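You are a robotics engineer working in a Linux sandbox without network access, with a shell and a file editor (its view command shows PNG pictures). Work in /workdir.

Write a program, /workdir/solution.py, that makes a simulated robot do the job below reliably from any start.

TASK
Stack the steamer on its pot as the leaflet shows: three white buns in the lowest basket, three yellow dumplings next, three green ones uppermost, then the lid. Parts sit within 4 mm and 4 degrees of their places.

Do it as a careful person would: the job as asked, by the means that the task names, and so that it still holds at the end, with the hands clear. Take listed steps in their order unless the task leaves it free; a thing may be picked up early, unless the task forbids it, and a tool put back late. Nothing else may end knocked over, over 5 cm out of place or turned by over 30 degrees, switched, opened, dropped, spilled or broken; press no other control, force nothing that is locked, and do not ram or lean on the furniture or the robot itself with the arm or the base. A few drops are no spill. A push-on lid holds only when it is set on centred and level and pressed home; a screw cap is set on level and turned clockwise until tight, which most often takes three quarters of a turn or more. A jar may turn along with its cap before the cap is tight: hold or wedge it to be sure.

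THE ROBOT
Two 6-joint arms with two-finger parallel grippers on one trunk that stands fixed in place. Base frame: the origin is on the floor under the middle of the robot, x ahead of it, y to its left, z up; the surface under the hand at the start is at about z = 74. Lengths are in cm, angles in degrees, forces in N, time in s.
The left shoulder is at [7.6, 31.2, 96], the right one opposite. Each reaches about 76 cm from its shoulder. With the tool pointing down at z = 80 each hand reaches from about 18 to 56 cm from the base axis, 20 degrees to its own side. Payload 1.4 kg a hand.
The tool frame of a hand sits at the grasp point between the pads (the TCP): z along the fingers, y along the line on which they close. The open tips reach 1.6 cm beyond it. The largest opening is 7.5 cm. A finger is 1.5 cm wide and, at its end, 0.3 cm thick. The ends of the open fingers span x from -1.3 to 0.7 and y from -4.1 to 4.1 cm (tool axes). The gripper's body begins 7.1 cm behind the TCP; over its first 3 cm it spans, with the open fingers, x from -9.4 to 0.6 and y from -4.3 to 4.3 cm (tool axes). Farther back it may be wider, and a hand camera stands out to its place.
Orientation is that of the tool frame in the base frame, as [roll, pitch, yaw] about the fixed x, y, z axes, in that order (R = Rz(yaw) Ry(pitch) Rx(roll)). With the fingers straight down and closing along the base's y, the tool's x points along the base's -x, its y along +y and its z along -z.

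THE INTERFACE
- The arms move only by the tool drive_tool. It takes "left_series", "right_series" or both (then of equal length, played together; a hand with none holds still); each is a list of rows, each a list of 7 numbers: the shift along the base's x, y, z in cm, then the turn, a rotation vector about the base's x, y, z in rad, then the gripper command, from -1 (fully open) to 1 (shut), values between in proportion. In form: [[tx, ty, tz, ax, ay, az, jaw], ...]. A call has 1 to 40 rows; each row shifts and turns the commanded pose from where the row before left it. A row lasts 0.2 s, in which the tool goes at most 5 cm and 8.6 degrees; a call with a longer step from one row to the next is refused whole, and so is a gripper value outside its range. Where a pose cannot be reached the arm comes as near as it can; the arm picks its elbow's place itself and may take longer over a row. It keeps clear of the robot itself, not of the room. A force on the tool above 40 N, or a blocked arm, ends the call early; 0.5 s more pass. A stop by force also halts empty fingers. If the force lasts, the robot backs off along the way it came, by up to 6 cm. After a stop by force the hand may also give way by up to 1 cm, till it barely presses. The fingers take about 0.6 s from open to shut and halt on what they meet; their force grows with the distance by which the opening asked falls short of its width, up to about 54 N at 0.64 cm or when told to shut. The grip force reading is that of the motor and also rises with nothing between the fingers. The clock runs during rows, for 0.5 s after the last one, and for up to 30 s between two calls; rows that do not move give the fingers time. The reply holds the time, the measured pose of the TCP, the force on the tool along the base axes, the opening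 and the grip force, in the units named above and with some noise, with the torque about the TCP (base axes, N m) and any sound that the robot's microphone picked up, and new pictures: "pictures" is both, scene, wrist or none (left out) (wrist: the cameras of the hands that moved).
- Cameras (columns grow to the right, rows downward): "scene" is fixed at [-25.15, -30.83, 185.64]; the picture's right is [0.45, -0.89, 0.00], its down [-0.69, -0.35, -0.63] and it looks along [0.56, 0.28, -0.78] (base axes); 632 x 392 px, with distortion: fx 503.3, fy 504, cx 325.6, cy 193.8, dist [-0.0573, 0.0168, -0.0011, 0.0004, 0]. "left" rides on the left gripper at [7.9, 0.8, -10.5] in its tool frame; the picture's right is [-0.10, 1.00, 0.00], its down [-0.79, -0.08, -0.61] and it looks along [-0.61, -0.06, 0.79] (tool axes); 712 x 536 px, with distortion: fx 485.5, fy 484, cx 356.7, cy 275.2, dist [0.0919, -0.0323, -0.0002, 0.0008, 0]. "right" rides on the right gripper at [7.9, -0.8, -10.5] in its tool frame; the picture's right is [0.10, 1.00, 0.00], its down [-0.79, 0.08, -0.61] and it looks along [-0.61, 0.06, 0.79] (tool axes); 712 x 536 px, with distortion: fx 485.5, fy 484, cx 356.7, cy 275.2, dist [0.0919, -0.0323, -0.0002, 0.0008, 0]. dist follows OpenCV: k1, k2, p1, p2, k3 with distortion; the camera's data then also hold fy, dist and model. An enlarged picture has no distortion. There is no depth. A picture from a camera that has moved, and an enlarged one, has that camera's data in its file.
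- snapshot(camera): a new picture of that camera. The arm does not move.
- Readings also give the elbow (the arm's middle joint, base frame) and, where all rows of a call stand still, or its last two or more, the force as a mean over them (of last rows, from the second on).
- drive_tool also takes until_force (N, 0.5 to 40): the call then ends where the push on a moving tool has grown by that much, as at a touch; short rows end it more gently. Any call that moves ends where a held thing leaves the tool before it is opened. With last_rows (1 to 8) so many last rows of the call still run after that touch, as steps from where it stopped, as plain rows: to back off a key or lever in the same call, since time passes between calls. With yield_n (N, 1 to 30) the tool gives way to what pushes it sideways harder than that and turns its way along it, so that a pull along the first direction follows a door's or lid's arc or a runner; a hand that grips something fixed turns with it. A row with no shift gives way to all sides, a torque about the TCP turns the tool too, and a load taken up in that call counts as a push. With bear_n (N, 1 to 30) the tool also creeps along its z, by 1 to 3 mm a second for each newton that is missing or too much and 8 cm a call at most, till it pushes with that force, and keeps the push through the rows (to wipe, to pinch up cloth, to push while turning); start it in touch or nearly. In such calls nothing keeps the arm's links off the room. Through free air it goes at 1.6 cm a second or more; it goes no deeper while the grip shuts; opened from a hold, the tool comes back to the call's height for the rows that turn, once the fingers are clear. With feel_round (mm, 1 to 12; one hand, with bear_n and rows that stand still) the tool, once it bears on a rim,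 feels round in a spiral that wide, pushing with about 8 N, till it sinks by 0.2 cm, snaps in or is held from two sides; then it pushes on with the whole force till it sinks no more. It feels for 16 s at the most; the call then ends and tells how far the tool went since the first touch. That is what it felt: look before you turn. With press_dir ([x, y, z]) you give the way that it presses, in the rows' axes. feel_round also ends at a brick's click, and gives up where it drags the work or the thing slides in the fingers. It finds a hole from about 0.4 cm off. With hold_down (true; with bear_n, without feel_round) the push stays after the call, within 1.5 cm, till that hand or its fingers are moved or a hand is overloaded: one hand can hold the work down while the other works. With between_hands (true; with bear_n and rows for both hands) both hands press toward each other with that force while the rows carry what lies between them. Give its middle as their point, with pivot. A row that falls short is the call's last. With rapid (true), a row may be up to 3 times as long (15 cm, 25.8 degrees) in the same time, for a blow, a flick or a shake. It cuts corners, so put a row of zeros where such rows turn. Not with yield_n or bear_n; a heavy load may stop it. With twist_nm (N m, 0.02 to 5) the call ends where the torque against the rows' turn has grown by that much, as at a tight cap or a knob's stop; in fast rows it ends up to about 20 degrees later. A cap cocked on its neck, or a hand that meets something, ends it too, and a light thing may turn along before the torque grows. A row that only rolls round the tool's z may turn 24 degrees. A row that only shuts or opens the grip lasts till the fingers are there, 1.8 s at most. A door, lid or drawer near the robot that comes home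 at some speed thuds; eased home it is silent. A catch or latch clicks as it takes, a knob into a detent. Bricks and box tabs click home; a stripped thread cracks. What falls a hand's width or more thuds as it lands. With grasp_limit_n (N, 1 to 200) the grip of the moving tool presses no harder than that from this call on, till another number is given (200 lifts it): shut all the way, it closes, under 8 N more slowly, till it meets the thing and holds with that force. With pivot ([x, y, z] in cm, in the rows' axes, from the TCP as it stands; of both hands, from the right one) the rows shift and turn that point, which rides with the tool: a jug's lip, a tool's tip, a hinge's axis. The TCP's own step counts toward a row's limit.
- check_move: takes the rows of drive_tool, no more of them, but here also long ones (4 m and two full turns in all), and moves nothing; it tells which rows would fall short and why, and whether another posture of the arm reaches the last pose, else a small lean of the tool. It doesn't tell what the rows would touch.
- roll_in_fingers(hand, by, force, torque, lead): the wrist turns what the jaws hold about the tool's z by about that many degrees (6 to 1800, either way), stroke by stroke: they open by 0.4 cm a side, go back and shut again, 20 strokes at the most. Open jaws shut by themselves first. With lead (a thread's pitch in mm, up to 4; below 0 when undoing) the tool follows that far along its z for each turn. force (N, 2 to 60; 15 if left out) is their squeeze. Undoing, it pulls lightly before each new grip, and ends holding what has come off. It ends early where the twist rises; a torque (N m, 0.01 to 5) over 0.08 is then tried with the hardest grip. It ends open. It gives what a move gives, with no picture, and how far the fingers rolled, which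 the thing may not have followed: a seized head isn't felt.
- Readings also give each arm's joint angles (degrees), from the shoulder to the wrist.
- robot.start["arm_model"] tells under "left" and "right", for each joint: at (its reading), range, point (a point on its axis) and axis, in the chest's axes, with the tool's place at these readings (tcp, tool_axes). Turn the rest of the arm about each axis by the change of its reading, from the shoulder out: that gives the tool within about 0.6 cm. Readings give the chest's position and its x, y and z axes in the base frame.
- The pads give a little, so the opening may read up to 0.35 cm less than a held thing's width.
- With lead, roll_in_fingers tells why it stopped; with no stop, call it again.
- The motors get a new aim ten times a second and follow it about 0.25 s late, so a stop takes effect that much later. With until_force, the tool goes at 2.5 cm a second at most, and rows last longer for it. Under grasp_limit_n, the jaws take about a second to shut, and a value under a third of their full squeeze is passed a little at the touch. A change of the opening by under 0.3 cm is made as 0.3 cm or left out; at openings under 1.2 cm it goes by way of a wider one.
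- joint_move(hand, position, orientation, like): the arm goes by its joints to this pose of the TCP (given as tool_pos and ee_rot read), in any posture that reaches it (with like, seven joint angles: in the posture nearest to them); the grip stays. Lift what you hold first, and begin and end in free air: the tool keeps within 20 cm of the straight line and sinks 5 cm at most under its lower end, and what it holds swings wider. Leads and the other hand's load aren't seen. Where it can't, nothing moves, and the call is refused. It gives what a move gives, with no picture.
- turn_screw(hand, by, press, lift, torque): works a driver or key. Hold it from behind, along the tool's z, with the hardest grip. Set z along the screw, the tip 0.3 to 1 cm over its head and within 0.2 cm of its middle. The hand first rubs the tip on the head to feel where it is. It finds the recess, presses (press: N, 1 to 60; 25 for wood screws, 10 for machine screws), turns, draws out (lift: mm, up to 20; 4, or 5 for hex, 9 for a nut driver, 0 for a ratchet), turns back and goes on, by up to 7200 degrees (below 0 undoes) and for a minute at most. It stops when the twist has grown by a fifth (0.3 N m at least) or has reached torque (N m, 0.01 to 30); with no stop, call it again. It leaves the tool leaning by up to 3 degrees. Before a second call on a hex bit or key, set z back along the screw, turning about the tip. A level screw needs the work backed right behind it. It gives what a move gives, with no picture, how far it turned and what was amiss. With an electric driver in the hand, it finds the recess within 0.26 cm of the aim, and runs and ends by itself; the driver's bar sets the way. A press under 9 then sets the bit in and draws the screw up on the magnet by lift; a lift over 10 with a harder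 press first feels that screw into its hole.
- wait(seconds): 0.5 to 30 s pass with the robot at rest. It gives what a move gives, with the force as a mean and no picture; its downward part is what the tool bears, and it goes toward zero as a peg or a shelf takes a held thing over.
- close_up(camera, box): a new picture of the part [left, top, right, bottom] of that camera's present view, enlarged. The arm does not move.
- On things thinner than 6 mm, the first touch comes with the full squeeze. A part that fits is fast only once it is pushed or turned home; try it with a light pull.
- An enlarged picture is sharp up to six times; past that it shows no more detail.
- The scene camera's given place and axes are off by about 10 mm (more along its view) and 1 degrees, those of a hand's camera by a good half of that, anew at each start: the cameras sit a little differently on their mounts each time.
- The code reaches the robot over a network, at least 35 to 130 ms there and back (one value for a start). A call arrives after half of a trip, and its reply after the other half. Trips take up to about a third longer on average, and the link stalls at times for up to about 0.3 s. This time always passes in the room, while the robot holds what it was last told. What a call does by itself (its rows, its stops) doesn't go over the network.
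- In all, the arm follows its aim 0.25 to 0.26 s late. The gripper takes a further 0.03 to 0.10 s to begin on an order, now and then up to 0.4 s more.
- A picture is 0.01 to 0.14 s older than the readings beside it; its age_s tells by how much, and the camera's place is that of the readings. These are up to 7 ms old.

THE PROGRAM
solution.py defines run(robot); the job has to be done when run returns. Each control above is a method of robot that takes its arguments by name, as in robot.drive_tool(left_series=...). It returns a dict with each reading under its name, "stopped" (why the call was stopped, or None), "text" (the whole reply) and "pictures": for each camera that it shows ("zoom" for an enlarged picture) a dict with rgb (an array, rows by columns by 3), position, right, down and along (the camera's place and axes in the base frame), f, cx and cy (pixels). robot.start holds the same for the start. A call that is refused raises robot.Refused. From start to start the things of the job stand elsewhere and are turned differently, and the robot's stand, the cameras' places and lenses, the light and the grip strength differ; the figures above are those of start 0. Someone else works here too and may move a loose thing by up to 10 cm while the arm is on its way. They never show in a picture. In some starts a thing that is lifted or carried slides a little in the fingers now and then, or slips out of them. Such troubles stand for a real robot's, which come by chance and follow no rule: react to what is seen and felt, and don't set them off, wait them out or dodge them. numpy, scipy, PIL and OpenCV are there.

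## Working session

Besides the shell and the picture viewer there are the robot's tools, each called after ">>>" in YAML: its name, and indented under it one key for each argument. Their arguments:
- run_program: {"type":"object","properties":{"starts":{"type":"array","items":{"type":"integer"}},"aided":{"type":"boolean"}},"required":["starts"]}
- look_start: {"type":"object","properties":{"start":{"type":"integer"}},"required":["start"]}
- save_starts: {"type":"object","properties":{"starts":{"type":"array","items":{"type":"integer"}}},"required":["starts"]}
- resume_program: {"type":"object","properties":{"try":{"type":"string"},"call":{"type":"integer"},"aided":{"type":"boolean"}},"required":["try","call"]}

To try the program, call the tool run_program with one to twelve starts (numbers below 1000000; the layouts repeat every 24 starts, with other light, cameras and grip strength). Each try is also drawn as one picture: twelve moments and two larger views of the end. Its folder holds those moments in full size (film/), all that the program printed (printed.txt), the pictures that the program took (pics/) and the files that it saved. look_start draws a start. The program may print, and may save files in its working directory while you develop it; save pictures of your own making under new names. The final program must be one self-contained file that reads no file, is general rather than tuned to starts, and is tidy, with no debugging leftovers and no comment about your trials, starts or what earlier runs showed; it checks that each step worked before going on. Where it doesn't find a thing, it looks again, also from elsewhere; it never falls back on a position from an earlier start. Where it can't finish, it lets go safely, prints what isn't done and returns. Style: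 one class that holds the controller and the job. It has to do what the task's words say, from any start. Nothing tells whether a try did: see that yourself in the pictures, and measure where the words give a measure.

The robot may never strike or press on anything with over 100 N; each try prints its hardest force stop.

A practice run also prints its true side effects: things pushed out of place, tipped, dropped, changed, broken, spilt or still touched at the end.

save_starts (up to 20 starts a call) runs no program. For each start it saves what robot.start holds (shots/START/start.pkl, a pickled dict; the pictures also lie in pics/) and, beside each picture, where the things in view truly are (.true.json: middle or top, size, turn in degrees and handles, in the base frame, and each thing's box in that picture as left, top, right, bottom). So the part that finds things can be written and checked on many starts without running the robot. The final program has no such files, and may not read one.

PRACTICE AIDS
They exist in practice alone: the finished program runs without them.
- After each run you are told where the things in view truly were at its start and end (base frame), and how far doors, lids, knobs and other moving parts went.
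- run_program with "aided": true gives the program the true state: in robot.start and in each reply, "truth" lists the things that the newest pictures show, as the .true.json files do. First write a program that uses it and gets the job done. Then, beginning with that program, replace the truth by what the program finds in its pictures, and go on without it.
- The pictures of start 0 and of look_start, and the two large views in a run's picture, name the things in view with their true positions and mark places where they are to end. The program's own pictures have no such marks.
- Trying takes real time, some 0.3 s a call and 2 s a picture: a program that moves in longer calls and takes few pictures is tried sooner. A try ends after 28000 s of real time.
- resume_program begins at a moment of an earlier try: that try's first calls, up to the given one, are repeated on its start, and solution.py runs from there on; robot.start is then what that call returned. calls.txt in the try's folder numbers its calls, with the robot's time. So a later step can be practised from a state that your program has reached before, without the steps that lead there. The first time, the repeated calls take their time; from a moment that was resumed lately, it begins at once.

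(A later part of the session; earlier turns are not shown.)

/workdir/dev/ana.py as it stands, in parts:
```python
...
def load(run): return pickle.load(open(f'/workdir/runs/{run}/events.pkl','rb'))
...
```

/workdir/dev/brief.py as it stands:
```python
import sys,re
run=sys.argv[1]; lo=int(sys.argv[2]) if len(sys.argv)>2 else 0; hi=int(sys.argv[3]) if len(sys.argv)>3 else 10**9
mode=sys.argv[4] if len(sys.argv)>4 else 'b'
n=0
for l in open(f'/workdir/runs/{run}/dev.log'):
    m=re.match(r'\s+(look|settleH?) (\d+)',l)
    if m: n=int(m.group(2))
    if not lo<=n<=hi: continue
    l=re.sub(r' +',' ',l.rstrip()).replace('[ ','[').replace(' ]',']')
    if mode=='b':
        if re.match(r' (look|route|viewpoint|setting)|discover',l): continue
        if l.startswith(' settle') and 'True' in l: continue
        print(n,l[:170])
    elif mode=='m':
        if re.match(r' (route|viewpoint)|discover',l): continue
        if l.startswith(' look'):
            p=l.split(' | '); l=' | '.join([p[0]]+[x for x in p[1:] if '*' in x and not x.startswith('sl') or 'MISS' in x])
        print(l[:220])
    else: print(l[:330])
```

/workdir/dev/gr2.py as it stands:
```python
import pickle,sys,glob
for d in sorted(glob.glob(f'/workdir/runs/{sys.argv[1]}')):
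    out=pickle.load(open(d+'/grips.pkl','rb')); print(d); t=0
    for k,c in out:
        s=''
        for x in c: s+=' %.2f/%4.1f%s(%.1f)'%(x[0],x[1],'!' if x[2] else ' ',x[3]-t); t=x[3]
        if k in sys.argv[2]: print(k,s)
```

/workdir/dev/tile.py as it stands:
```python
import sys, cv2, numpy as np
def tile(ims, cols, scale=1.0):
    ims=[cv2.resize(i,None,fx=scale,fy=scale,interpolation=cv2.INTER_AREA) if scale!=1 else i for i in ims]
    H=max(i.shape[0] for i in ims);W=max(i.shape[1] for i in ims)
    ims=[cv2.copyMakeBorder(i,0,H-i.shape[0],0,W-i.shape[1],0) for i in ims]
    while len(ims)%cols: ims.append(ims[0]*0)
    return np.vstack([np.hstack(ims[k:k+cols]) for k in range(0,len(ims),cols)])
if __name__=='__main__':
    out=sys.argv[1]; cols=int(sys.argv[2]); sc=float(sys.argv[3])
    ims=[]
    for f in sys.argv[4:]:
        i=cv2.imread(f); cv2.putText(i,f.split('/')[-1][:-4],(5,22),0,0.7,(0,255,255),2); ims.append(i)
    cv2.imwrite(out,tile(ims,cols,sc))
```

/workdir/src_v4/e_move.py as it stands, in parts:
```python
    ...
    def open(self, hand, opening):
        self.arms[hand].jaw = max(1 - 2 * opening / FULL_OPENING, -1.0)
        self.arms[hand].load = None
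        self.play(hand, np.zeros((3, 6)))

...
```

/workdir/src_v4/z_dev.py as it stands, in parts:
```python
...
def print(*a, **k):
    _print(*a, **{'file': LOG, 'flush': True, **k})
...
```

```bash
cd /workdir/dev; python - <<'E'
import pickle,glob,numpy as np
from collections import Counter
for d in sorted(glob.glob('/workdir/runs/025_*'))[:3]:
    air=pickle.load(open(d+'/air.pkl','rb'))
    print(' '.join('%d/%d'%(a[2][0][0]*100,a[2][1][0]*100) for a in air[:48]))
E
for s in 7 4 10 9; do python gr2.py 025_start$s H | head -7; done; python gr2.py 025_start4 G | head -7; python gr2.py 025_start12 G | head -8; python gr2.py 025_start3 D | head -8; grep -h EVENT ../runs/025_start7/dev.log | sort -k3 | cut -d' ' -f3- | uniq -c | head
```

```text
409/409 409/409 319/319 319/319 409/409 409/409 319/319 319/319 409/409 409/409 319/319 319/319 409/409 409/409 319/319 319/319 409/409 409/409 319/319 319/319 409/409 409/409 319/319 319/319 409/409 409/409 319/319 319/319 409/409 409/409 319/319 319/319 409/409 409/409 319/319 319/319 409/409 409/409 319/319 319/319 409/409 409/409 319/319 319/319 409/409 409/409 319/319 319/319
409/409 409/409 319/319 319/319 409/409 409/409 319/319 319/319 409/409 409/409 319/319 319/319 409/409 409/409 319/319 319/319 409/409 409/409 319/319 319/319 409/409 409/409 319/319 319/319 409/409 409/409 319/319 319/319 409/409 409/409 319/319 319/319 409/409 409/409 319/319 319/319 409/409 409/409 319/319 319/319 409/409 409/409 319/319 319/319 409/409 409/409 319/319 319/319
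411/411 411/411 318/318 318/318 411/411 411/411 318/318 318/318 411/411 411/411 318/318 318/318 411/411 411/411 318/318 318/318 411/411 411/411 318/318 318/318 411/411 411/411 318/318 318/318 411/411 411/411 318/318 318/318 411/411 411/411 318/318 318/318 411/411 411/411 318/318 318/318 411/411 411/411 318/318 318/318 411/411 411/411 318/318 318/318 411/411 411/411 318/318 318/318
/workdir/runs/025_start7
H  4.19/ 0.1 (24.2) 3.50/ 0.2 (1.0) 2.64/11.9!(0.8)
/workdir/runs/025_start4
H  4.13/ 0.0 (21.0) 3.42/ 0.8 (0.9) 3.42/ 0.9 (1.1)
H  4.13/ 0.0 (1.2) 3.46/ 1.5 (0.9) 3.46/ 0.8 (0.9)
H  4.14/ 0.0 (0.8) 3.47/ 1.0 (0.9) 3.46/ 1.1 (1.0)
H  4.16/ 0.0 (0.9) 3.47/ 1.0 (1.0) 3.47/ 0.7 (0.9)
H  4.18/ 0.0 (0.9) 3.49/ 1.3 (1.0) 3.49/ 0.2 (0.9)
H  4.19/ 0.0 (0.8) 3.50/ 0.9 (0.9) 3.15/ 2.3!(0.9)
/workdir/runs/025_start10
H  4.14/ 0.1 (21.1) 3.48/ 1.1 (1.0) 3.48/ 0.1 (1.0)
H  4.14/ 0.1 (1.4) 3.48/ 0.4 (1.0) 3.44/ 0.8!(1.1)
H  4.14/ 0.1 (1.0) 3.37/ 4.5!(1.5) 3.44/ 0.2 (1.0)
H  4.14/ 0.1 (0.8) 3.44/ 0.2 (1.0) 3.44/ 0.0 (1.0)
H  4.14/ 0.1 (1.0) 3.44/ 0.0 (1.0) 3.44/ 0.0 (1.0)
H  4.14/ 0.1 (1.0) 3.44/ 0.0 (1.0) 3.44/ 0.1 (1.0)
/workdir/runs/025_start9
H  4.16/ 0.1 (32.7) 3.46/ 0.2 (1.0) 3.32/ 4.1!(0.6)
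H  4.16/ 0.1 (0.8) 3.44/ 0.1 (1.0) 3.44/ 0.0 (1.0)
H  4.16/ 0.0 (1.1) 3.44/ 0.2 (1.0) 3.44/ 0.1 (1.0)
H  4.16/ 0.0 (1.0) 3.44/ 0.1 (1.0) 3.44/ 0.1 (1.0)
H  4.16/ 0.1 (0.8) 3.28/ 0.9 (1.0) 3.25/ 0.0 (1.0)
H  4.16/ 0.1 (1.0) 3.46/ 0.0 (1.1) 3.46/ 0.1 (1.0)
/workdir/runs/025_start4
G  4.19/ 0.0 (167.6) 3.70/ 0.0 (0.9) 3.20/ 1.8 (1.3) 3.20/ 1.7 (0.9)
G  4.10/ 0.0 (0.8) 3.70/ 0.0 (0.9) 3.33/ 0.7 (0.8) 3.33/ 1.1 (0.9)
G  4.13/ 0.0 (0.8) 3.71/ 0.0 (0.7) 3.34/ 1.1!(1.5) 3.34/ 1.2 (0.9)
G  4.14/ 0.1 (0.8) 3.74/ 0.0 (0.9) 3.34/ 0.7 (1.3) 3.36/ 0.8 (0.9)
G  4.16/ 0.0 (1.0) 3.66/ 0.1 (0.9) 2.59/10.8!(0.9) 3.33/ 0.0 (0.9)
/workdir/runs/025_start12
G  4.16/ 0.0 (169.2) 3.66/ 0.2 (0.8) 3.30/ 1.7!(1.4) 3.30/ 1.7 (0.9)
G  4.19/ 0.1 (0.8) 3.70/ 0.0 (0.7) 3.30/ 1.4!(1.0) 3.30/ 1.9 (1.0)
G  4.19/ 0.1 (0.9) 3.70/ 0.0 (1.0) 3.23/ 2.6!(0.9) 3.23/ 2.1 (1.0)
G  4.14/ 0.0 (0.7) 3.74/ 0.0 (1.0) 3.38/ 1.3!(1.3) 3.38/ 1.4 (0.9)
G  4.18/ 0.2 (1.1) 3.66/ 0.1 (0.8) 3.30/ 4.1!(1.0) 3.33/ 0.5 (1.0)
G  4.13/ 0.0 (0.9) 3.71/ 0.1 (1.0) 3.33/ 0.2 (1.2) 3.33/ 0.3 (1.0)
G  4.13/ 0.1 (0.9) 3.73/ 0.0 (0.8) 3.33/ 0.3 (1.2) 3.33/ 0.6 (0.9)
/workdir/runs/025_start3
D  4.19/ 0.1 (175.3) 3.41/ 1.4!(1.6) 3.41/ 1.5 (0.8)
D  4.12/ 0.0 (1.0) 3.25/ 2.0!(1.0) 3.25/ 2.0 (0.7)
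D  4.15/ 0.0 (1.0) 3.38/ 0.8!(1.0) 3.38/ 1.6 (0.9)
D  4.19/ 0.1 (0.9) 3.41/ 1.5!(1.1) 3.41/ 0.8 (0.8)
D  4.09/ 0.1 (0.8) 3.38/ 0.4!(0.9) 3.38/ 0.0 (0.8)
D  4.19/ 0.0 (1.0) 3.38/ 0.2 (0.9) 3.38/ 0.1 (0.8)
D  4.19/ 0.0 (1.0) 3.38/ 0.1 (1.0) 3.38/ 0.1 (0.8)
     20 stopped in row 1 (left hand): the held thing left the tool; the commanded pose is now the measured one []
      1 stopped in row 2 (left hand): the held thing left the tool; the commanded pose is now the measured one []
```

```bash
cd /workdir/dev; awk '/look 451/,/release 480/' ../runs/029_start7/dev.log | cut -c1-200; grep -h -A1 "^plan green" ../runs/029_*/dev.log | grep viewpoint | sort | uniq -c | sort -k4,4 | head -50
```

```text
   look 451 l t807 1 | ba 0.97/4 e[ 0.11  0.04 -0.07] tl0/0 | sl 1.1 sh0.91 n9451 est 1.0
reviewed basket [0.14 0.06 0.2  0.23] [2]
plan green [53.8 25.1 75.2] left 1.48 6.3 tilt 54.0 incline 0.0 lean 0.0 heads 30.0 -44.0
   viewpoint r merit -1.4 heading 44 slant 22.0 span 29 roll -30.0
   route r -9 0 0 ends [ 6.1 10. ] least 6.1
   route l 0 0 0 ends [7.6 2.1] least 2.1
   look 458 l t825 1 | gr 0.90/0 e[-0.45 -0.21 -0.05] tl0/0
   settle 458 True 0 [-0.01  0.08 -0.28  0.71  0.36 -0.04] -> [-0.01  0.08 -0.28  0.71  0.36 -0.04]
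   look 461 l t829 1 | gr 0.97/2 e[-0.46 -0.22 -0.05] tl0/0
   settleH 463 True 2 [ 0.72 -0.16 -0.   -0.08 -0.3  -0.04] -> [ 0.07  0.09 -0.    0.56  1.32  0.58]
   settle 465 True 2 [-0.19  0.17 -0.69  0.8   2.17  0.58] -> [-0.04  0.01 -0.09  1.14  1.37  0.73]
closed green 3.27 [ 0.14 -0.06  0.04  1.06  0.8   0.72]
   look 470 l t841 1 | gr* 0.92/2 e[-0.5  -0.11 -0.05] tl0/0
   setting merit 0.89 [  0.   0.   0.   0.   0. -87.] held [   1.23    0.04    1.7    32.7  -122.37  -14.98]
   route r -9 0 0 ends [ 9.9 10.7] least 9.9
   route l 0 0 0 ends [2.4 2.8] least 2.4
no room for the right hand at [ 51.6  -3.9 104.3]
   route l 0 0 0 ends [2.7 2.5] least 2.5
   settle 479 True 1 [ 0.32 -0.09 -0.56  0.14  0.48  0.33] -> [ 0.08  0.04 -0.06  0.49  1.28  0.51]
   release 480 [0.78 0.78 0.78] 5.25
      1    viewpoint l merit -1.7 heading -37 slant 22.0 span 29 roll 0.0
      1    viewpoint l merit -1.8 heading -49 slant 22.0 span 29 roll 0.0
      1    viewpoint l merit -2.0 heading -25 slant 22.0 span 33 roll 0.0
      1    viewpoint l merit -2.2 heading -48 slant 22.0 span 29 roll -90.0
      1    viewpoint l merit -2.3 heading -37 slant 22.0 span 33 roll 0.0
      1    viewpoint l merit -2.4 heading -49 slant 22.0 span 29 roll -90.0
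      1    viewpoint r merit -1.1 heading 44 slant 22.0 span 29 roll -30.0
      1    viewpoint r merit -1.4 heading 44 slant 22.0 span 29 roll -30.0
      1    viewpoint r merit -1.4 heading 55 slant 22.0 span 29 roll -30.0
      1    viewpoint r merit -1.4 heading 55 slant 22.0 span 29 roll 0.0
      1    viewpoint r merit -1.5 heading 55 slant 22.0 span 29 roll 90.0
      1    viewpoint r merit -1.6 heading 43 slant 22.0 span 29 roll -30.0
      1    viewpoint r merit -1.6 heading 54 slant 22.0 span 29 roll -30.0
      1    viewpoint r merit -1.6 heading 55 slant 22.0 span 29 roll 90.0
      1    viewpoint r merit -1.6 heading 78 slant 22.0 span 29 roll -30.0
      1    viewpoint r merit -1.7 heading 55 slant 22.0 span 33 roll -30.0
      1    viewpoint r merit -1.7 heading 78 slant 22.0 span 29 roll -30.0
      1    viewpoint r merit -1.8 heading 54 slant 22.0 span 29 roll 90.0
      1    viewpoint r merit -1.9 heading 55 slant 22.0 span 29 roll 90.0
      1    viewpoint r merit -1.9 heading 55 slant 22.0 span 33 roll -30.0
      1    viewpoint r merit -2.1 heading 42 slant 22.0 span 29 roll 90.0
      1    viewpoint r merit -2.1 heading 54 slant 22.0 span 29 roll 120.0
      1    viewpoint r merit -2.1 heading 54 slant 22.0 span 29 roll 90.0
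      1    viewpoint r merit -2.1 heading 55 slant 22.0 span 29 roll 90.0
      1    viewpoint r merit -2.2 heading 43 slant 22.0 span 29 roll 90.0
      1    viewpoint r merit -2.3 heading 42 slant 22.0 span 33 roll -30.0
      1    viewpoint r merit -2.5 heading 42 slant 22.0 span 33 roll 0.0
      1    viewpoint r merit -2.5 heading 43 slant 22.0 span 33 roll 30.0
      1    viewpoint r merit -2.5 heading 43 slant 22.0 span 38 roll 30.0
      1    viewpoint r merit -2.5 heading 55 slant 22.0 span 29 roll 120.0
      1    viewpoint r merit -2.5 heading 55 slant 22.0 span 33 roll -30.0
      2    viewpoint r merit -1.7 heading 55 slant 22.0 span 29 roll 90.0
      3    viewpoint r merit -2.0 heading 56 slant 22.0 span 29 roll 120.0
     12    viewpoint r merit -1.3 heading 44 slant 22.0 span 29 roll -30.0
```

```bash
cd /workdir/dev; for s in 1 2 3 4 5 9 14 20 21 22 23; do echo "== $s"; python brief.py 029_start$s | grep -v -E "^[0-9]+ +(plan|closed|release|seated|settle|handles)" | awk '!/reviewed/ || ($3=="bun"||$3=="shumai"||$3=="green" ? substr($4,2)+0>0.24 : substr($4,2)+0>0.18)' | cut -c1-120; done
```

```text
== 1
204 reviewed bun [0.36 0.01 0.03 0.] [2, 2, 2]
252 reviewed bun [0.29 0.02 0.11 0.] [2, 3, 3]
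302 reviewed basket [0.21 0.06 0.17 0.63] [2]
382 EVENT 383 stopped in row 8 (left hand): the held thing left the tool; the commanded pose is now the measured one []
382 SHORT 383 stopped in row 8 (left hand): the held thing left the tool; the commanded pose is now the measured one []
382 the shumai slipped out of the left hand
624 The steamer is stacked.
624 END 628 1163.3
== 2
201 reviewed bun [0.26 0.01 0.13 0.] [2, 4, 3]
348 reviewed shumai [0.3 0.01 0.07 0.] [2, 2, 2]
348 reviewed shumai [0.25 0. 0.11 0.] [2, 2, 2]
500 reviewed green [0.27 0.01 0.04 0.] [2, 2, 2]
545 reviewed lid [0.22 0. 0.19 0.] [2]
545 The steamer is stacked.
545 END 549 1022.9
== 3
562 The steamer is stacked.
562 END 566 1072.5
== 4
572 The steamer is stacked.
572 END 576 1033.5
== 5
310 a green is no longer where it was
430 reviewed shumai [0.27 0.02 0.13 0.] [2, 2, 2]
430 reviewed shumai [0.29 0.02 0.12 0.] [2, 2, 2]
472 reviewed basket [0.28 0.01 0.25 0.12] [2]
552 reviewed basket [0.26 0.08 0.19 0.77] [2]
715 The steamer is stacked.
715 END 719 1299.1
== 9
76 the basket is not seen in the left hand
275 reviewed bun [0.28 0.03 0.03 0.] [2, 2, 2]
275 reviewed bun [0.32 0.01 0.06 0.] [2, 2, 2]
324 reviewed bun [0.28 0.04 0.17 0.] [2, 2, 3]
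514 reviewed basket [0.24 0. 0.25 0.01] [2]
558 reviewed basket [0.21 0.01 0.11 1.48] [2]
708 The steamer is stacked.
708 END 712 1283.0
== 14
210 reviewed bun [0.32 0.03 0.16 0.] [2, 3, 2]
257 reviewed bun [0.28 0.01 0.08 0.] [3, 2, 3]
413 reviewed shumai [0.29 0.01 0.26 0.] [2, 2, 2]
574 reviewed green [0.29 0.01 0.25 0.] [2, 2, 2]
574 reviewed green [0.49 0. 0.09 0.] [2, 2, 2]
655 reviewed lid [0.2 0.05 0.15 0.] [2]
655 The steamer is stacked.
655 END 659 1220.3
== 20
539 The steamer is stacked.
539 END 543 1007.7
== 21
390 the basket cannot be set down as it is held
422 the basket cannot be set down as it is held
475 reviewed basket [0.2 0. 0.09 0.42] [2]
638 The steamer is stacked.
638 END 642 1198.9
== 22
328 the shumai hangs too loosely in the left hand
377 reviewed shumai [0.25 0.01 0.1 0.] [2, 2, 2]
391 EVENT 396 stopped in row 12 (right hand): the held thing left the tool; the commanded pose is now the measured one [
391 SHORT 396 stopped in row 12 (right hand): the held thing left the tool; the commanded pose is now the measured one [
391 the basket slipped out of the right hand
591 reviewed green [0.29 0.04 0.24 0.] [2, 2, 2]
636 The steamer is stacked.
636 END 640 1136.2
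== 23
536 reviewed green [0.27 0.03 0.05 0.] [2, 2, 2]
585 reviewed lid [0.22 0.06 0.06 0.] [2]
585 The steamer is stacked.
585 END 589 1062.8
```

```bash
cd /workdir/dev; cat bask.py | head -30; python bask.py 029 | cut -c1-260
```

```text
from ana import *
for d in sorted(glob.glob(f'/workdir/runs/{sys.argv[1]}_*')):
    run=d.split('/')[-1]; start,EV=load(run); H={}
    marks={e[1]:e[2] for e in EV if e[0]=='op' and e[2] in('take_up','hand_over')}
    for e in EV:
        if e[0]=='truth':
            for t in e[3]:
                if t[0] in('pot','basket','lid') and norm(np.array(t[1:3])-(63.3,3.9))<1.2:
                    L=(t[3]-{'pot':82.0,'basket':82.1,'lid':82.1}[t[0]])/5
                    if abs(L-round(L))<.015:
                        v=(round(t[1]-63.3,1),round(t[2]-3.9,1)); h=H.setdefault(round(L),[])
                        if not h or h[-1][1]!=v: h.append((e[1],v))
    print(run[9:].ljust(3),' || '.join(' '.join('%d(%+.1f,%+.1f)'%(n,*v) for n,v in H[L]).replace('0.','.').replace('+.0','0').replace('-.0','0') for L in sorted(H) if L>=0 or len(H[L])>1))
1   74(+.1,0) || 292(+.1,0) || 464(+.1,-.1) 541(0,0) 574(-.1,0) 612(0,0) || 611(+.1,0)
14  78(0,+.1) 158(-.2,+.2) || 290(-.1,+.1) 327(0,+.1) 328(-.1,+.1) 364(0,+.1) 520(-.1,+.1) || 444(0,+.1) 520(0,+.2) 521(-.4,+.2) 585(-.3,+.2) || 431(0,+.5) 645(-.2,+.1) || 632(+.5,+.1) 633(+.4,+.3)
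2   74(0,0) 184(-.1,0) || 229(0,0) 419(+.1,0) 420(0,0) 533(+.1,0) || 377(+.1,+.1) || 535(+.1,0)
20  75(+.1,0) || 235(0,+.1) || 383(-.1,+.1) || 529(-.1,0)
21  77(0,+.1) || 237(0,0) 318(0,+.1) || 464(+.1,+.1) 547(-.1,+.1) || 625(-.1,0)
22  74(0,0) || 231(+.1,+.1) || 451(+.1,+.1) || 623(+.1,0)
23  82(+.1,0) || 251(0,0) || 404(0,0) 407(+.1,0) || 575(+.2,+.1)
3   77(0,0) 187(0,+.1) || 238(-.1,0) || 388(0,0) || 550(-.2,-.1) 552(-.2,0)
4   71(0,+.1) || 243(-.2,+.1) 246(-.1,+.1) || 388(-.1,0) || 562(-.1,0)
5   1(0,0) 104(+.5,0) || 73(0,0) 123(+.4,0) || 293(+.3,-.1) 526(+.5,-.2) || 462(+.3,+.1) 503(+.4,-.1) 526(+.6,-.3) 539(+.4,-.1) 542(+.4,-.2) 661(+.4,-.1) || 705(+.3,-.1)
7   78(-.2,-.1) 121(-.1,0) || 297(0,0) || 441(-.1,+.1)
9   132(-.3,+.1) 144(-.1,+.1) || 358(-.1,+.1) || 504(0,+.2) 545(0,0) || 698(-.1,0)
```

```bash
cd /workdir/dev; python brief.py 029_start5 40 135 f | cut -c1-230; python - <<'E'
from ana import *
start,EV=load('029_start5'); last=None
for e in EV:
    if e[0]=='truth' and 60<e[1]<130:
        s=' | '.join('%s %.1f %.1f %.1f y%.0f t%.0f'%(t[0][:2],*t[1:]) for t in e[3] if t[0] in('pot','basket') and norm(np.array(t[1:3])-(63.3,3.9))<9)
        if s!=last: print(e[1],s); last=s
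E
```

```text
 look 47 l t98 2 | ba 0.85/16 e[-0.34 0.08 -0.01] tl0/0
 settle 47 True 0 [0.02 -0.24 -0.46 -0.37 1.19 0.] -> [0.02 -0.24 -0.46 -0.37 1.19 0.]
 look 50 l t102 2 | ba 0.91/2 e[-0.35 0.07 -0.01] tl0/0
 settleH 51 True 1 [0.17 -0.07 -0. -0.09 0.24 -0.03] -> [0.05 -0.01 -0. -0.14 0.4 -0.02]
 settle 53 True 2 [-0.2 -0.02 -0.99 -0.19 1.26 -0.02] -> [-0.1 0.09 0.16 0.36 0.95 0.52]
closed basket 0.66 [0.1 0.03 0.32 0.77 0.44 0.78]
 setting merit 1.70 [0. 0. 0. 0. 0. -44.14] held [3.78 7.6 2.68 -13.84 -126.84 7.75]
 route l 0 0 0 ends [3.1 2.9] least 2.9
 look 60 l t121 0 |
 look 62 r t123 3 | po 0.89/1 e[0. 0. 0.] tl0/0 | ba* 0.96/0 e[0.07 0.08 -0.1] tl4/4 | sl 0.7 sh0.89 n6078 est 0.6
 setting merit 1.70 [0. 0. 0. 0. 0. -44.14] held [3.61 7.51 3.06 -14.05 -127.15 7.37]
 settle 64 True 2 [-0.49 -0.11 -0.13 0.52 0.4 0.19] -> [0.06 -0.02 0.06 -0.43 -0.07 0.06]
 look 67 r t130 3 | po 0.83/2 e[0. 0. 0.] tl0/0 | ba* 0.92/0 e[-0.01 0.02 -0.02] tl0/1 | sl 0.7 sh0.89 n6079 est 0.6
 setting merit 1.70 [0. 0. 0. 0. 0. -44.14] held [3.62 7.47 3.08 -14.01 -127.11 7.43]
 settleH 69 True 2 [0.67 -0.32 0. -0.68 -0.58 0.01] -> [0.01 -0.03 0. 0.54 0.41 0.24]
 look 72 r t138 2 | ba* 0.95/1 e[-0.01 0.03 -0.04] tl1/1 | sl 0.7 sh0.89 n6067 est 0.6
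seated? [0.01 -0.01 0.06 -0.64 -0.78 -44.4] -0.3
 release 73 [2.75 2.73 2.73] 2.38
 viewpoint l merit -0.8 heading 0 slant 55.0 span 29 roll -60.0
 route l -9 0 0 ends [2.3 7.8] least 2.3
 look 79 l t151 4 | ba 0.93/0 e[0.08 0.02 -0.01] tl0/0 | sl 0.6 sh0.92 n6725 est 0.4 | sl 0.8 sh0.90 n10232 est 0.9
 viewpoint r merit -1.0 heading 43 slant 55.0 span 29 roll 120.0
 route r -9 0 0 ends [4.1 4.9] least 3.5
 look 83 r t156 2 | ba 0.96/2 e[0.08 0.02 -0.] tl0/0 | sl 0.7 sh0.86 n10227 est 0.8 | sl 0.5 sh0.91 n6277 est 0.5
reviewed basket [0.08 0. 0.2 3.56] [2]
plan basket [63.6 4.6 79.2] left 2.12 4.0 tilt 36.0 incline 0.0 lean 0.0 heads 25.0 29.0
 viewpoint r merit -1.1 heading 43 slant 50.0 span 29 roll 120.0
 route r -9 0 0 ends [4.6 5.9] least 4.6
 route l 0 0 0 ends [6.2 1.7] least 1.7
 look 90 l t167 3 | ba 0.94/2 e[0.08 0.03 -0.02] tl0/0 | sl 0.3 sh0.88 n3767 est 0.7
 settle 91 True 1 [0.11 -0.3 0.36 0.72 0.16 -0.69] -> [0.2 0.04 0.34 0.39 0.42 -0.52]
 look 94 l t172 3 | ba 0.89/2 e[0.08 0.03 -0.03] tl0/0 | sl 0.3 sh0.79 n1813 est 0.6
 settleH 100 False 6 [0.16 -0.03 -0. -0.48 -0.06 -0.27] -> [-0.01 0.11 0. 0.2 0.03 -0.11]
 settle 103 True 3 [-0.22 0.21 -1.13 0.66 1.09 -0.1] -> [-0.06 0.03 -0.07 0.17 -0.04 -0.21]
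closed basket 0.56 [-0.18 0.11 -0.72 0.33 0.44 0.27]
 setting merit 1.70 [0. 0. 0. 0. 0. -40.66] held [3.44 -7.51 4.3 29.83 -141.03 -9.11]
 route l -9 0 0 ends [0.9 0.4] least 0.4
 look 110 l t195 3 | ba* 0.97/1 e[0.52 -0.06 -0.14] tl5/6
 look 112 r t196 2 | po 0.91/14 e[0. 0. 0.] tl0/0 | ba* 0.94/23 e[0.13 0.02 -0.06] tl5/6 | ba* 0.93/0 e[0.13 0.02 -0.06] tl5/6 | sl* 0.5 sh0.72 n8055 est 0.2
 setting merit 1.70 [0. 0. 0. 0. 0. -47.59] held [2.85 -7.48 4.15 28.9 -141.17 -12.01]
 settle 113 True 1 [-0.15 0.06 -0.66 2.8 0.64 -5.82] -> [0.11 -0.1 0.15 0.2 0.07 -2.03]
 look 116 r t203 3 | po 0.75/3 e[0. 0. 0.] tl0/0 | ba* 0.94/1 e[0.02 -0. -0.07] tl1/1 | sl 0.6 sh0.65 n3032 est 0.5 | sl* 0.8 sh0.86 n9400 est 0.6
 setting merit 1.70 [0. 0. 0. 0. 0. -47.83] held [2.86 -7.5 4.12 28.9 -141.22 -12.05]
 settleH 119 True 3 [0.78 -0.06 0. -0.52 -0.4 -0.23] -> [0.06 -0.01 0. 0.15 0.57 0.23]
 look 122 r t212 2 | ba* 0.96/0 e[0.05 0.03 -0.09] tl1/1 | sl 0.6 sh0.90 n4747 est 0.5 | sl* 0.4 sh0.88 n9474 est 0.2
seated? [-0.02 0.02 0.01 -0. -0.56 -48.06] -0.1
 release 123 [2.79 2.77 2.77] 2.34
 viewpoint l merit -0.7 heading 0 slant 55.0 span 29 roll -60.0
 route l -9 0 0 ends [3.1 6.5] least 3.1
 look 129 l t226 4 | ba 0.93/1 e[0.29 0.04 -0.13] tl0/0 | sl 0.6 sh0.92 n6827 est 0.5 | sl 0.4 sh0.90 n10169 est 0.4
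 viewpoint r merit -0.9 heading 43 slant 55.0 span 29 roll 120.0
 route r -9 0 0 ends [6.2 4.9] least 4.9
 look 133 r t230 2 | ba 0.92/3 e[0.23 0.02 -0.09] tl0/0 | sl 0.3 sh0.86 n10193 est 0.4 | sl 0.7 sh0.91 n6492 est 0.5
reviewed basket [0.12 0.09 0.24 0.02] [2]
plan bun [60.8 22.9 75.2] left 1.54 6.9 tilt 54.0 incline 0.0 lean 0.0 heads -48.0 -51.0
 viewpoint r merit -1.5 heading 31 slant 22.0 span 29 roll 30.0
 route r -9 0 7 ends [4.5 3.4] least 2.4
 route l 0 0 0 ends [3.6 2.2] least 2.2
61 po 63.3 3.9 77.0 y-135 t0 | ba 63.8 3.9 86.0 y-139 t4
64 po 63.3 3.9 77.0 y-135 t0 | ba 63.3 3.9 85.8 y-139 t3
65 po 63.3 3.9 77.0 y-135 t0 | ba 62.9 4.0 83.4 y-139 t1
68 po 63.3 3.9 77.0 y-135 t0 | ba 63.4 3.5 83.9 y-139 t2
69 po 63.3 3.9 77.0 y-135 t0 | ba 63.6 3.7 83.8 y-139 t2
70 po 63.3 3.9 77.0 y-135 t0 | ba 63.3 3.9 82.3 y-139 t1
71 po 63.3 3.9 77.0 y-135 t0 | ba 63.3 3.9 82.2 y-139 t1
73 po 63.3 3.9 77.0 y-135 t0 | ba 63.3 3.9 82.1 y-139 t0
104 po 63.8 3.9 77.0 y-132 t0 | ba 64.1 3.9 82.5 y-132 t3
106 po 63.8 3.9 77.0 y-132 t0 | ba 64.2 4.0 86.5 y-132 t5
108 po 63.8 3.9 77.0 y-132 t0 | ba 64.0 3.9 86.9 y-129 t6
111 po 63.8 3.9 77.0 y-132 t0 | ba 63.9 3.9 86.9 y-129 t6
113 po 63.8 3.9 77.0 y-132 t0 | ba 63.7 3.9 86.2 y-133 t4
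114 po 63.8 3.9 77.0 y-132 t0 | ba 63.3 3.8 83.6 y-135 t1
117 po 63.8 3.9 77.0 y-132 t0 | ba 63.9 3.7 83.9 y-136 t3
118 po 63.8 3.9 77.0 y-132 t0 | ba 64.2 3.6 84.1 y-136 t3
119 po 63.8 3.9 77.0 y-132 t0 | ba 64.0 3.7 84.0 y-135 t3
120 po 63.8 3.9 77.0 y-132 t0 | ba 63.7 3.9 82.2 y-135 t1
123 po 63.8 3.9 77.0 y-132 t0 | ba 63.7 3.9 82.1 y-135 t0
```

```bash
cd /workdir/dev; python brief.py 029_start14 495 660 m | cut -c1-200
```

```text
 look 496 r t932 2
 settleH 497 True 1 [0.34 0.54 -0. 0.33 -0.09 0.06] -> [0.13 0.02 -0. -1.11 0.43 -0.44]
 settle 500 True 3 [-0.04 -0.22 -0.77 -1.84 0.97 -0.46] -> [0.02 -0.02 -0.01 -1.47 0.64 -0.34]
closed green 2.95 [0.1 0.11 0.1 -1.03 0.35 -0.37]
 look 507 r t946 2 | gr* 0.91/3 e[-0.04 0.05 -0.02] tl1/0
 setting merit 0.48 [0. 0. 0. 0. 0. -3.] held [1.19 -0.03 1.62 6.3 -123.05 -4.69]
 look 513 r t960 2 | gr* 0.95/0 e[0.03 -0.01 0.06] tl9/8
 look 515 l t962 3 | gr* 1.00/3 e[0.04 -0.02 -0.01] tl8/8
 setting merit 0.59 [0. 0. 0. 0. 0. -3.] held [1.23 -0.02 1.63 6.83 -123.16 -3.72]
 settle 517 True 2 [0.3 -0.3 -0.21 -1.04 -0.26 0.08] -> [0. -0.03 0.22 -0.59 -0.48 0.69]
 settleH 518 True 0 [-0.03 -0.04 0. -1.99 2.45 0.03] -> [-0.03 -0.04 0. -1.99 2.45 0.03]
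 settle 519 True 0 [-0.04 -0.05 -0.05 -2.03 2.52 0.02] -> [-0.04 -0.05 -0.05 -2.03 2.52 0.02]
 release 520 [-0.03 0.03 0.04] 4.85
plan green [47.3 18.8 75.2] left -0.49 6.3 tilt 39.0 incline -15.0 lean 0.0 heads 30.0 -39.0
 look 529 l t993 1
 settle 529 True 0 [-0.01 -0.03 0.09 0.13 -0.09 0.22] -> [-0.01 -0.03 0.09 0.13 -0.09 0.22]
 look 532 l t996 1
 settleH 533 True 1 [0.42 -0.16 0. -0.17 -0.18 0.14] -> [0.06 -0.03 0. 0.15 0.7 0.13]
 settle 539 False 6 [-0.34 0.13 -0.96 0.62 1.94 0.14] -> [-0.27 0.1 -0.43 0.46 1.24 0.14]
closed green 3.4 [0.07 -0.12 0.02 -0.64 0.28 -0.04]
 look 544 l t1013 1 | gr* 0.78/1 e[-0.11 -0.02 -0.11] tl0/2
 setting merit -0.08 [0. 0. 0.8 -0. -0. -114.] held [1.11 0.34 1.87 63.79 -125.23 -2.84]
 look 550 l t1027 4 | gr* 0.78/1 e[0.16 -0.03 -0.08] tl10/9
 look 552 r t1029 4 | gr* 1.00/2 e[0.1 0.04 -0.14] tl10/9
 setting merit 0.17 [0. 0. 0.4 -0. -0. -114.] held [1.13 0.34 1.93 63.99 -125.64 -2.83]
 settle 553 True 1 [-0.35 0.04 -0.92 0.84 1.57 -0.38] -> [-0.09 0.01 0.02 0.3 0.23 -0.34]
 settleH 560 False 6 [-0.09 0.06 -0. 1.04 1.43 -0.02] -> [0.16 -0.23 -0. 0.45 0.81 -0.32]
 settle 563 True 2 [0.18 -0.22 -0.11 0.47 0.88 -0.31] -> [-0.03 0.1 -0.23 -0.39 2.04 -0.62]
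 release 564 [0.23 0.36 0.43] 4.5
 look 570 l t1062 4
 look 574 r t1071 4
reviewed green [0.29 0.01 0.25 0.] [2, 2, 2]
reviewed green [0.49 0. 0.09 0.] [2, 2, 2]
reviewed green [0.22 0.01 0.07 0.] [2, 2, 2]
plan green [63.6 7.4 90.4] right 0.42 5.4 tilt 57.0 incline 7.0 lean 0.0 heads 42.0 33.0
 look 581 r t1087 1
 settle 581 True 0 [0.04 0.15 -0. -0.41 -0.44 0.29] -> [0.04 0.15 -0. -0.41 -0.44 0.29]
 look 584 r t1091 0 |
 settleH 584 True 0 [-0.06 0.1 -0. -0.34 0.16 0.13] -> [-0.06 0.1 -0. -0.34 0.16 0.13]
 settle 588 True 4 [-0.09 0.07 -0.84 -0.71 0.79 0.12] -> [0.02 -0.09 -0.13 0.08 0.32 0.42]
closed green 3.17 [0.04 -0.1 -0.13 0.12 0.29 0.42]
 look 594 r t1103 0 |
 setting merit 0.74 [0. 0. 0. 0. 0. -12.] held [1.47 -0.13 1.63 -8.86 -122.59 -4.13]
 look 599 r t1110 2 | gr* 0.88/3 e[0.02 -0.08 0.15] tl6/5
 look 601 l t1112 4 | gr* 1.00/2 e[0.06 -0.1 0.06] tl6/5
 setting merit 0.62 [0. 0. 0. 0. 0. -12.] held [1.42 -0.12 1.69 -9.02 -123.73 -4.21]
 settle 601 True 0 [0. -0.07 0.31 0.1 0.13 -0.56] -> [0. -0.07 0.31 0.1 0.13 -0.56]
 settleH 602 True 0 [0.01 -0.04 -0. -0.51 1.01 -0.3] -> [0.01 -0.04 -0. -0.51 1.01 -0.3]
 settle 603 True 0 [-0.03 -0.06 -0.1 -0.57 1.11 -0.3] -> [-0.03 -0.06 -0.1 -0.57 1.11 -0.3]
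 release 604 [0.29 0.43 0.51] 4.47
 look 610 r t1133 4
 look 614 l t1138 4
reviewed green [0.24 0.02 0.45 0.] [2, 2, 2]
reviewed green [0.21 0.03 0.06 0.] [2, 2, 2]
reviewed green [0.19 0.03 0.09 0.] [2, 2, 2]
plan lid [30.2 -6.8 74.] right 2.51 5.0 tilt 60.0 incline 0.0 lean 0.0 heads 78.0 45.0
 look 621 r t1153 0 |
 settle 621 True 0 [-0.15 -0.03 0.17 0.22 0.31 0.07] -> [-0.15 -0.03 0.17 0.22 0.31 0.07]
 look 624 r t1156 0 |
 settleH 626 True 2 [0.25 0.24 0. 0.03 -0.47 -0.12] -> [-0.12 -0.03 0. -0.16 1.05 -0.12]
 settle 627 True 1 [-0.68 -0.32 -1.22 -1.21 3.16 -0.15] -> [0.12 0.11 0.08 0.25 0.23 -0.09]
closed lid 2.3 [0.26 0.19 0.3 0.5 -0.28 -0.08]
 setting merit 1.64 [0. 0. 0. 0. 0. -75.] held [4.13 -0.02 3.72 79.77 -98.55 -45.75]
 look 635 r t1177 1 | li* 0.98/0 e[-0. -0.07 0.33] tl6/5
 look 637 l t1178 4 | li* 0.96/8 e[0.09 -0.02 0.18] tl5/5
 setting merit 1.69 [0. 0. 0. 0. 0. -78.] held [4.1 -0.01 3.72 79.82 -98.71 -45.78]
 settle 638 True 1 [-0.51 -0.15 -1.14 -0.67 1.92 -3.22] -> [-0.19 0.06 -0.6 0.01 0.38 -0.93]
 look 641 l t1184 2 | li* 0.93/0 e[0.02 -0.01 0.1] tl1/1
 setting merit 1.70 [0. 0. 0. 0. 0. -78.] held [4.09 -0.04 3.71 79.77 -98.67 -45.83]
 settleH 641 True 0 [-0.01 0.01 -0. 0.12 -0.12 -0.07] -> [-0.01 0.01 -0. 0.12 -0.12 -0.07]
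 look 644 l t1188 1 | li* 0.95/1 e[0.06 0.03 0.06] tl0/0
seated? [0.02 0.01 0.08 -0.25 -0.09 -77.97] 0
 release 645 [4.69 4.72 4.75] 4.0
 look 651 r t1202 1
 look 655 l t1207 1
reviewed lid [0.2 0.05 0.15 0.] [2]
The steamer is stacked.
END 659 1220.3
```

```bash
cd /workdir/dev; python tile.py t.png 3 0.6 ../runs/029_start5/v060.jpg ../runs/029_start5/v062.jpg ../runs/029_start5/v067.jpg ../runs/029_start5/v072.jpg ../runs/029_start9/v076.jpg ../runs/029_start9/v074.jpg 2>&1 | tail -1; python brief.py 029_start9 40 135 f | cut -c1-200 | grep -v route;  python brief.py 029_start21 365 465 f | cut -c1-200 | grep -v route
```

```text
 look 47 l t97 2 | ba 0.75/22 e[-0.01 -0.15 -0.04] tl1/0 | ba 0.78/6 e[-0.01 -0.15 -0.04] tl1/0 | sl -0.5 sh0.84 n2159 est 0.7
 settle 48 True 1 [0.3 -0.58 0.05 0.11 1.56 -0.17] -> [-0.08 0.01 0.1 -0.18 1.69 0.21]
 look 51 l t102 2 | ba 0.82/1 e[-0.06 -0.11 -0.04] tl1/0
 settleH 51 True 0 [-0.02 0.02 -0. -0.24 0.17 0.05] -> [-0.02 0.02 -0. -0.24 0.17 0.05]
 settle 57 False 6 [-0.26 0.01 -0.92 -0.28 1.02 0.05] -> [-0.19 0.05 -0.01 0.37 0.69 0.37]
closed basket 0.61 [-0.28 0. -0.05 0.51 0.98 0.41]
 setting merit 1.70 [0. 0. 0. 0. 0. -41.7] held [3.81 7.55 3.16 -28.61 -132.41 11.96]
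 look 64 l t126 1 | ba* 0.90/1 e[-0.91 0.56 0.26] tl2/5
 look 66 r t128 1 | po 0.95/1 e[0. 0. 0.] tl0/0 | ba* 0.54/15 MISS e[-0.91 0.55 0.16] tl2/5 | ba* 0.69/7 MISS e[-0.91 0.55 0.16] tl2/5
 setting merit 1.70 [0. 0. 0. 0. 0. -41.7] held [3.84 7.61 2.59 -28.54 -130.28 11.47]
 settle 67 True 1 [0.4 -0.49 -0.58 0.25 -2.16 0.14] -> [0.09 -0.04 0.03 0.35 -1.34 0.12]
 look 70 r t134 1 | ba* 0.56/6 e[-0.85 0.35 0.26] tl0/5
 setting merit 1.70 [0. 0. 0. 0. 0. -41.7] held [3.88 7.57 2.64 -28.35 -129.39 11.67]
 settleH 71 True 1 [0.36 -0.19 -0. -0.34 -0.74 0.05] -> [0.08 -0.03 0. -0.01 -0.11 0.05]
 look 76 r t143 0 | ba* 0.48/2 MISS e[-0.84 0.28 0.02] tl1/6 | ba* 0.63/7 MISS e[-0.84 0.28 0.02] tl1/6
the basket is not seen in the left hand
 settle 83 True 3 [0.05 -0.14 -0.54 -0.08 0.45 -0.17] -> [-0.04 0.04 -0.2 -1.84 0.14 -1.11]
 release 84 [2.48 2.49 2.49] 2.31
plan basket [72.5 36.9 74.] left 2.07 4.0 tilt 44.0 incline 0.0 lean 0.0 heads 37.0 39.0
 viewpoint r merit -1.2 heading 43 slant 50.0 span 29 roll 120.0
 look 92 l t176 1 | ba 0.81/3 e[-0.07 0.14 -0.06] tl1/0
 settle 93 True 1 [0.98 -0.27 0.58 -0.29 0.36 0.77] -> [0.23 0.11 0.54 -0.43 1.31 1.19]
 look 96 l t181 1 | ba 0.86/2 e[-0.18 0.04 -0.05] tl1/0
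 settleH 101 True 5 [0.21 -0.01 -0. -0.36 1.65 0.38] -> [0.12 -0.03 0. -0.33 1.39 0.32]
 settle 104 True 3 [0.7 0.05 1.98 -0.08 -0.42 0.33] -> [-0.05 -0.05 -0.14 -0.34 1.48 0.32]
closed basket 0.59 [0.07 -0.03 -0.34 -0.33 1.38 0.32]
 setting merit 1.70 [0. 0. 0. 0. 0. -41.7] held [3.81 -7.5 3.68 41.85 -129.18 -16.72]
 look 111 l t208 4 | ba* 0.86/4 e[0.48 0.26 0.45] tl4/7
 look 113 r t209 2 | po 0.85/1 e[0. 0. 0.] tl0/0 | ba* 0.74/17 e[0.33 0.29 0.31] tl4/7 | sl* 0.2 sh0.78 n7862 est 0.2
 setting merit 1.70 [0. 0. 0. 0. 0. -40.72] held [2.47 -7.72 3.78 41.04 -128.08 -18.15]
 settle 116 True 3 [-0.53 -0.26 -0.87 1.09 -0.59 1.85] -> [0.03 -0.02 0.18 -0.18 -0.17 0.05]
 look 119 r t218 3 | po 0.75/3 e[0. 0. 0.] tl0/0 | ba* 0.72/12 e[0.34 0.17 0.04] tl2/5 | sl -1.0 sh0.48 n1817 est -0.0 | sl* -0.1 sh0.86 n9012 est 0.1
 setting merit 1.70 [0. 0. 0. 0. 0. -40.57] held [2.58 -7.77 3.88 41.55 -129.64 -17.64]
 settleH 122 True 3 [0.53 -0.28 0. -1.35 1.19 -0.05] -> [0.03 0.06 -0. 0.42 0.49 0.93]
 look 127 r t230 2 | ba* 0.92/22 e[0.14 -0.12 -0.03] tl4/5 | ba* 0.93/0 e[0.14 -0.12 -0.03] tl4/5 | sl 0.2 sh0.68 n3746 est 0.0 | sl* 0.2 sh0.85 n9313 est 0.1
seated? [0.17 -0.47 0.58 0.6 -4.46 -41.51] -0.8
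 look 130 r t234 3 | po 0.80/4 e[0. 0. 0.] tl0/0 | ba* 0.92/1 e[0.08 -0.06 0.03] tl0/1 | sl 0.5 sh0.62 n2675 est 0.1 | sl* -0.1 sh0.85 n9016 est -0.2
 setting merit 1.62 [0. 0. 0. 0. 0. -40.63] held [2.75 -7.85 3.69 41.34 -132.31 -19.39]
 settleH 131 True 1 [0.57 -0.19 0. -0.33 -0.63 0.14] -> [0.07 0.07 0. 0.03 -0.09 0.12]
 look 134 r t240 2 | ba* 0.88/0 e[0.05 -0.07 0.09] tl0/0 | sl 0.1 sh0.82 n4777 est 0.1 | sl* -0.1 sh0.85 n8841 est -0.1
seated? [-0.26 0.03 0.09 -0.05 0.28 -40.74] -0.1
 look 367 r t680 7 | ba 0.98/5 e[0.02 -0.04 -0.02] tl0/0 | sh 0.97/1 e[0.07 -0.01 -0.03] tl0/0 | sh 0.92/6 e[-0.07 -0.16 -0.03] tl0/0 | sh 0.97/1 e[0.08 0.05 0.01] tl0/0 | sl 0.3 sh0.88 n4022 est 0.2
reviewed shumai [0.19 0.03 0.06 0.] [2, 2, 2]
reviewed shumai [0.18 0.01 0.07 0.] [2, 2, 2]
reviewed shumai [0.22 0.02 0.13 0.] [2, 2, 2]
plan basket [48.4 -12.2 74.] right 1.94 4.0 tilt 48.0 incline 0.0 lean 0.0 heads 102.0 62.0
 viewpoint l merit -3.7 heading -37 slant 50.0 span 38 roll -120.0
 look 374 r t695 4 | ba 0.92/2 e[0.11 -0.09 -0.] tl0/0 | sl -0.3 sh0.76 n1702 est 0.2
 settle 375 True 1 [0.34 0. 0.33 0.79 -0.59 -0.17] -> [0.14 -0.16 0.15 -0.28 -0.29 0.07]
 look 378 r t700 2 | ba 0.96/14 e[0.11 -0.09 -0.] tl0/0
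 settleH 379 True 1 [0.52 0.03 0. -0.59 -0.45 0.15] -> [0.14 0.08 0. -0.32 0.57 0.17]
 settle 381 True 2 [-0.23 0.01 -0.8 -0.55 1.82 0.17] -> [0. 0.01 -0.01 0.38 0.86 0.29]
closed basket 0.61 [0.17 0.08 0. 0.67 0.32 0.42]
 setting merit 1.44 [0. 0. 0. 0. 0. -85.18] held [3.69 -7.54 3.34 110.53 -90.06 -48.22]
 look 388 r t720 1 | ba* 1.00/1 e[-0.07 -0.38 0.32] tl7/8
 look 390 l t721 5 | ba 0.83/2 e[0.01 -0.03 -0.01] tl0/0 | sh 0.76/0 e[0.07 -0. -0.03] tl0/0 | sh 0.67/11 e[-0.07 -0.01 -0.05] tl0/0 | ba* 0.95/26 e[0.06 0.02 -0.05] tl8/8 | ba* 0.97/1 e[0.06 0.02 -0.
 setting merit -inf False held [3.5 -7.65 3.5 110.56 -91.38 -49.93]
the basket cannot be set down as it is held
 settle 396 True 3 [0.23 0.06 -0.68 -0.04 0.07 0.19] -> [0.04 0.02 0.02 1.16 0.23 0.41]
 release 397 [3.8 3.8 3.81] 2.31
plan basket [48.4 -12.3 74.] right 1.94 4.0 tilt 48.0 incline 0.0 lean 0.0 heads 102.0 60.0
 viewpoint l merit -3.6 heading -73 slant 50.0 span 38 roll 60.0
 look 406 r t758 4 | ba 0.95/0 e[-0.01 0.23 -0.09] tl0/0 | sl -0.0 sh0.76 n1898 est 0.0
 settle 407 True 1 [-0.13 0.54 0.11 0.51 0.22 -0.03] -> [-0.08 0.04 -0.04 -0.28 0.37 -0.47]
 look 410 r t763 2 | ba 0.92/12 e[0.06 -0.02 -0.07] tl0/0
 settleH 411 True 1 [0.49 -0.22 0. -0.67 0.16 -0.21] -> [0.13 0.07 0. -0.49 0.72 0.26]
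 settle 413 True 2 [-0.32 -0.01 -1.01 -0.78 2.29 0.26] -> [-0.1 -0.02 -0.09 0.36 1.3 0.43]
closed basket 0.54 [0.09 -0.03 -0.05 0.85 0.79 0.49]
 setting merit 1.41 [0. 0. 0. 0. 0. -86.45] held [3.81 -7.5 3.38 110.65 -89.96 -47.56]
 look 420 r t784 1 | ba* 0.67/1 e[-0.14 -0.51 0.37] tl7/9
 look 422 l t785 5 | ba 0.89/0 e[-0. -0.04 -0.01] tl0/0 | sh 0.68/1 e[0.06 -0.01 -0.02] tl0/0 | ba* 0.67/23 e[0.02 0. -0.02] tl9/9 | ba* 0.94/1 e[0.02 0. -0.02] tl9/9 | sl* 0.1 sh0.88 n7579 est -0.0
 setting merit -inf False held [3.71 -7.53 3.59 110.74 -91.02 -48.79]
the basket cannot be set down as it is held
 settle 426 True 1 [0.2 0.04 -0.58 -0.13 0.54 0.12] -> [-0.07 0.06 -0.17 2.47 1.87 -0.46]
 release 427 [4.09 4.09 4.09] 2.35
plan basket [48.6 -12.4 74.] right 1.93 4.0 tilt 48.0 incline 0.0 lean 0.0 heads 102.0 58.0
 viewpoint l merit -3.7 heading -73 slant 43.0 span 38 roll 60.0
 look 435 r t810 4 | ba 0.95/1 e[-0.02 0.34 -0.09] tl0/0 | sl 0.6 sh0.78 n2036 est 0.6
 settle 436 True 1 [-0.19 0.83 0.07 0.9 -0.77 0.32] -> [-0.2 -0.1 -0.09 0.04 0.01 -0.74]
 look 439 r t816 2 | ba 0.95/13 e[0.07 0.03 -0.05] tl0/0
 settleH 440 True 1 [0.48 -0.25 0. -0.69 0.01 0.01] -> [-0.06 -0.1 0. -0.51 1.33 0.2]
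 settle 441 True 1 [-0.42 -0.17 -0.81 -0.74 2.57 0.2] -> [0.07 -0.03 0.02 -0.24 0.96 0.24]
closed basket 0.54 [0.37 0.1 0.34 0.24 0.06 0.22]
 setting merit 1.49 [0. 0. 0. 0. 0. -89.11] held [3.49 -7.55 3.03 110.39 -89.73 -48.86]
 look 448 r t835 1 | ba* 1.00/0 e[0.05 -0.06 0.25] tl7/7
 look 450 l t836 5 | ba 0.92/1 e[-0.01 -0.05 -0.] tl0/0 | sh 0.91/16 e[0.06 0.01 -0.04] tl0/0 | ba* 0.97/10 e[0.02 -0. 0.12] tl7/7 | sl* -0.6 sh0.91 n5597 est -0.6
 setting merit 1.45 [0. 0. 0. 0. 0. -89.15] held [3.36 -7.59 3. 110.39 -90.53 -49.9]
 settle 452 True 2 [-0.04 -0.02 -0.62 0.7 0.99 -0.24] -> [-0.09 -0.1 -0.23 0.12 0.42 -0.23]
 look 455 l t844 4 | ba 0.78/1 e[-0.01 -0.05 -0.01] tl0/0 | ba* 0.94/1 e[0.03 -0.07 -0.02] tl4/4 | sl* -0.1 sh0.92 n6035 est -0.2
 setting merit 1.41 [0. 0. 0. 0. 0. -89.18] held [3.33 -7.62 2.96 110.74 -90.79 -49.48]
 settleH 459 True 4 [0.01 0.14 0. -2.1 2.07 0.17] -> [-0.05 0.02 0. -0.48 0.92 -0.06]
 look 463 l t856 3 | ba* 0.98/0 e[0.04 -0.05 0.02] tl1/2 | sl* 0.1 sh0.91 n6274 est 0.1
seated? [0.11 0.05 0.23 1.35 -0.43 -89.12] 0.1
 release 464 [2.48 2.42 2.38] 2.35
 viewpoint r merit -1.1 heading 55 slant 55.0 span 29 roll -90.0
```

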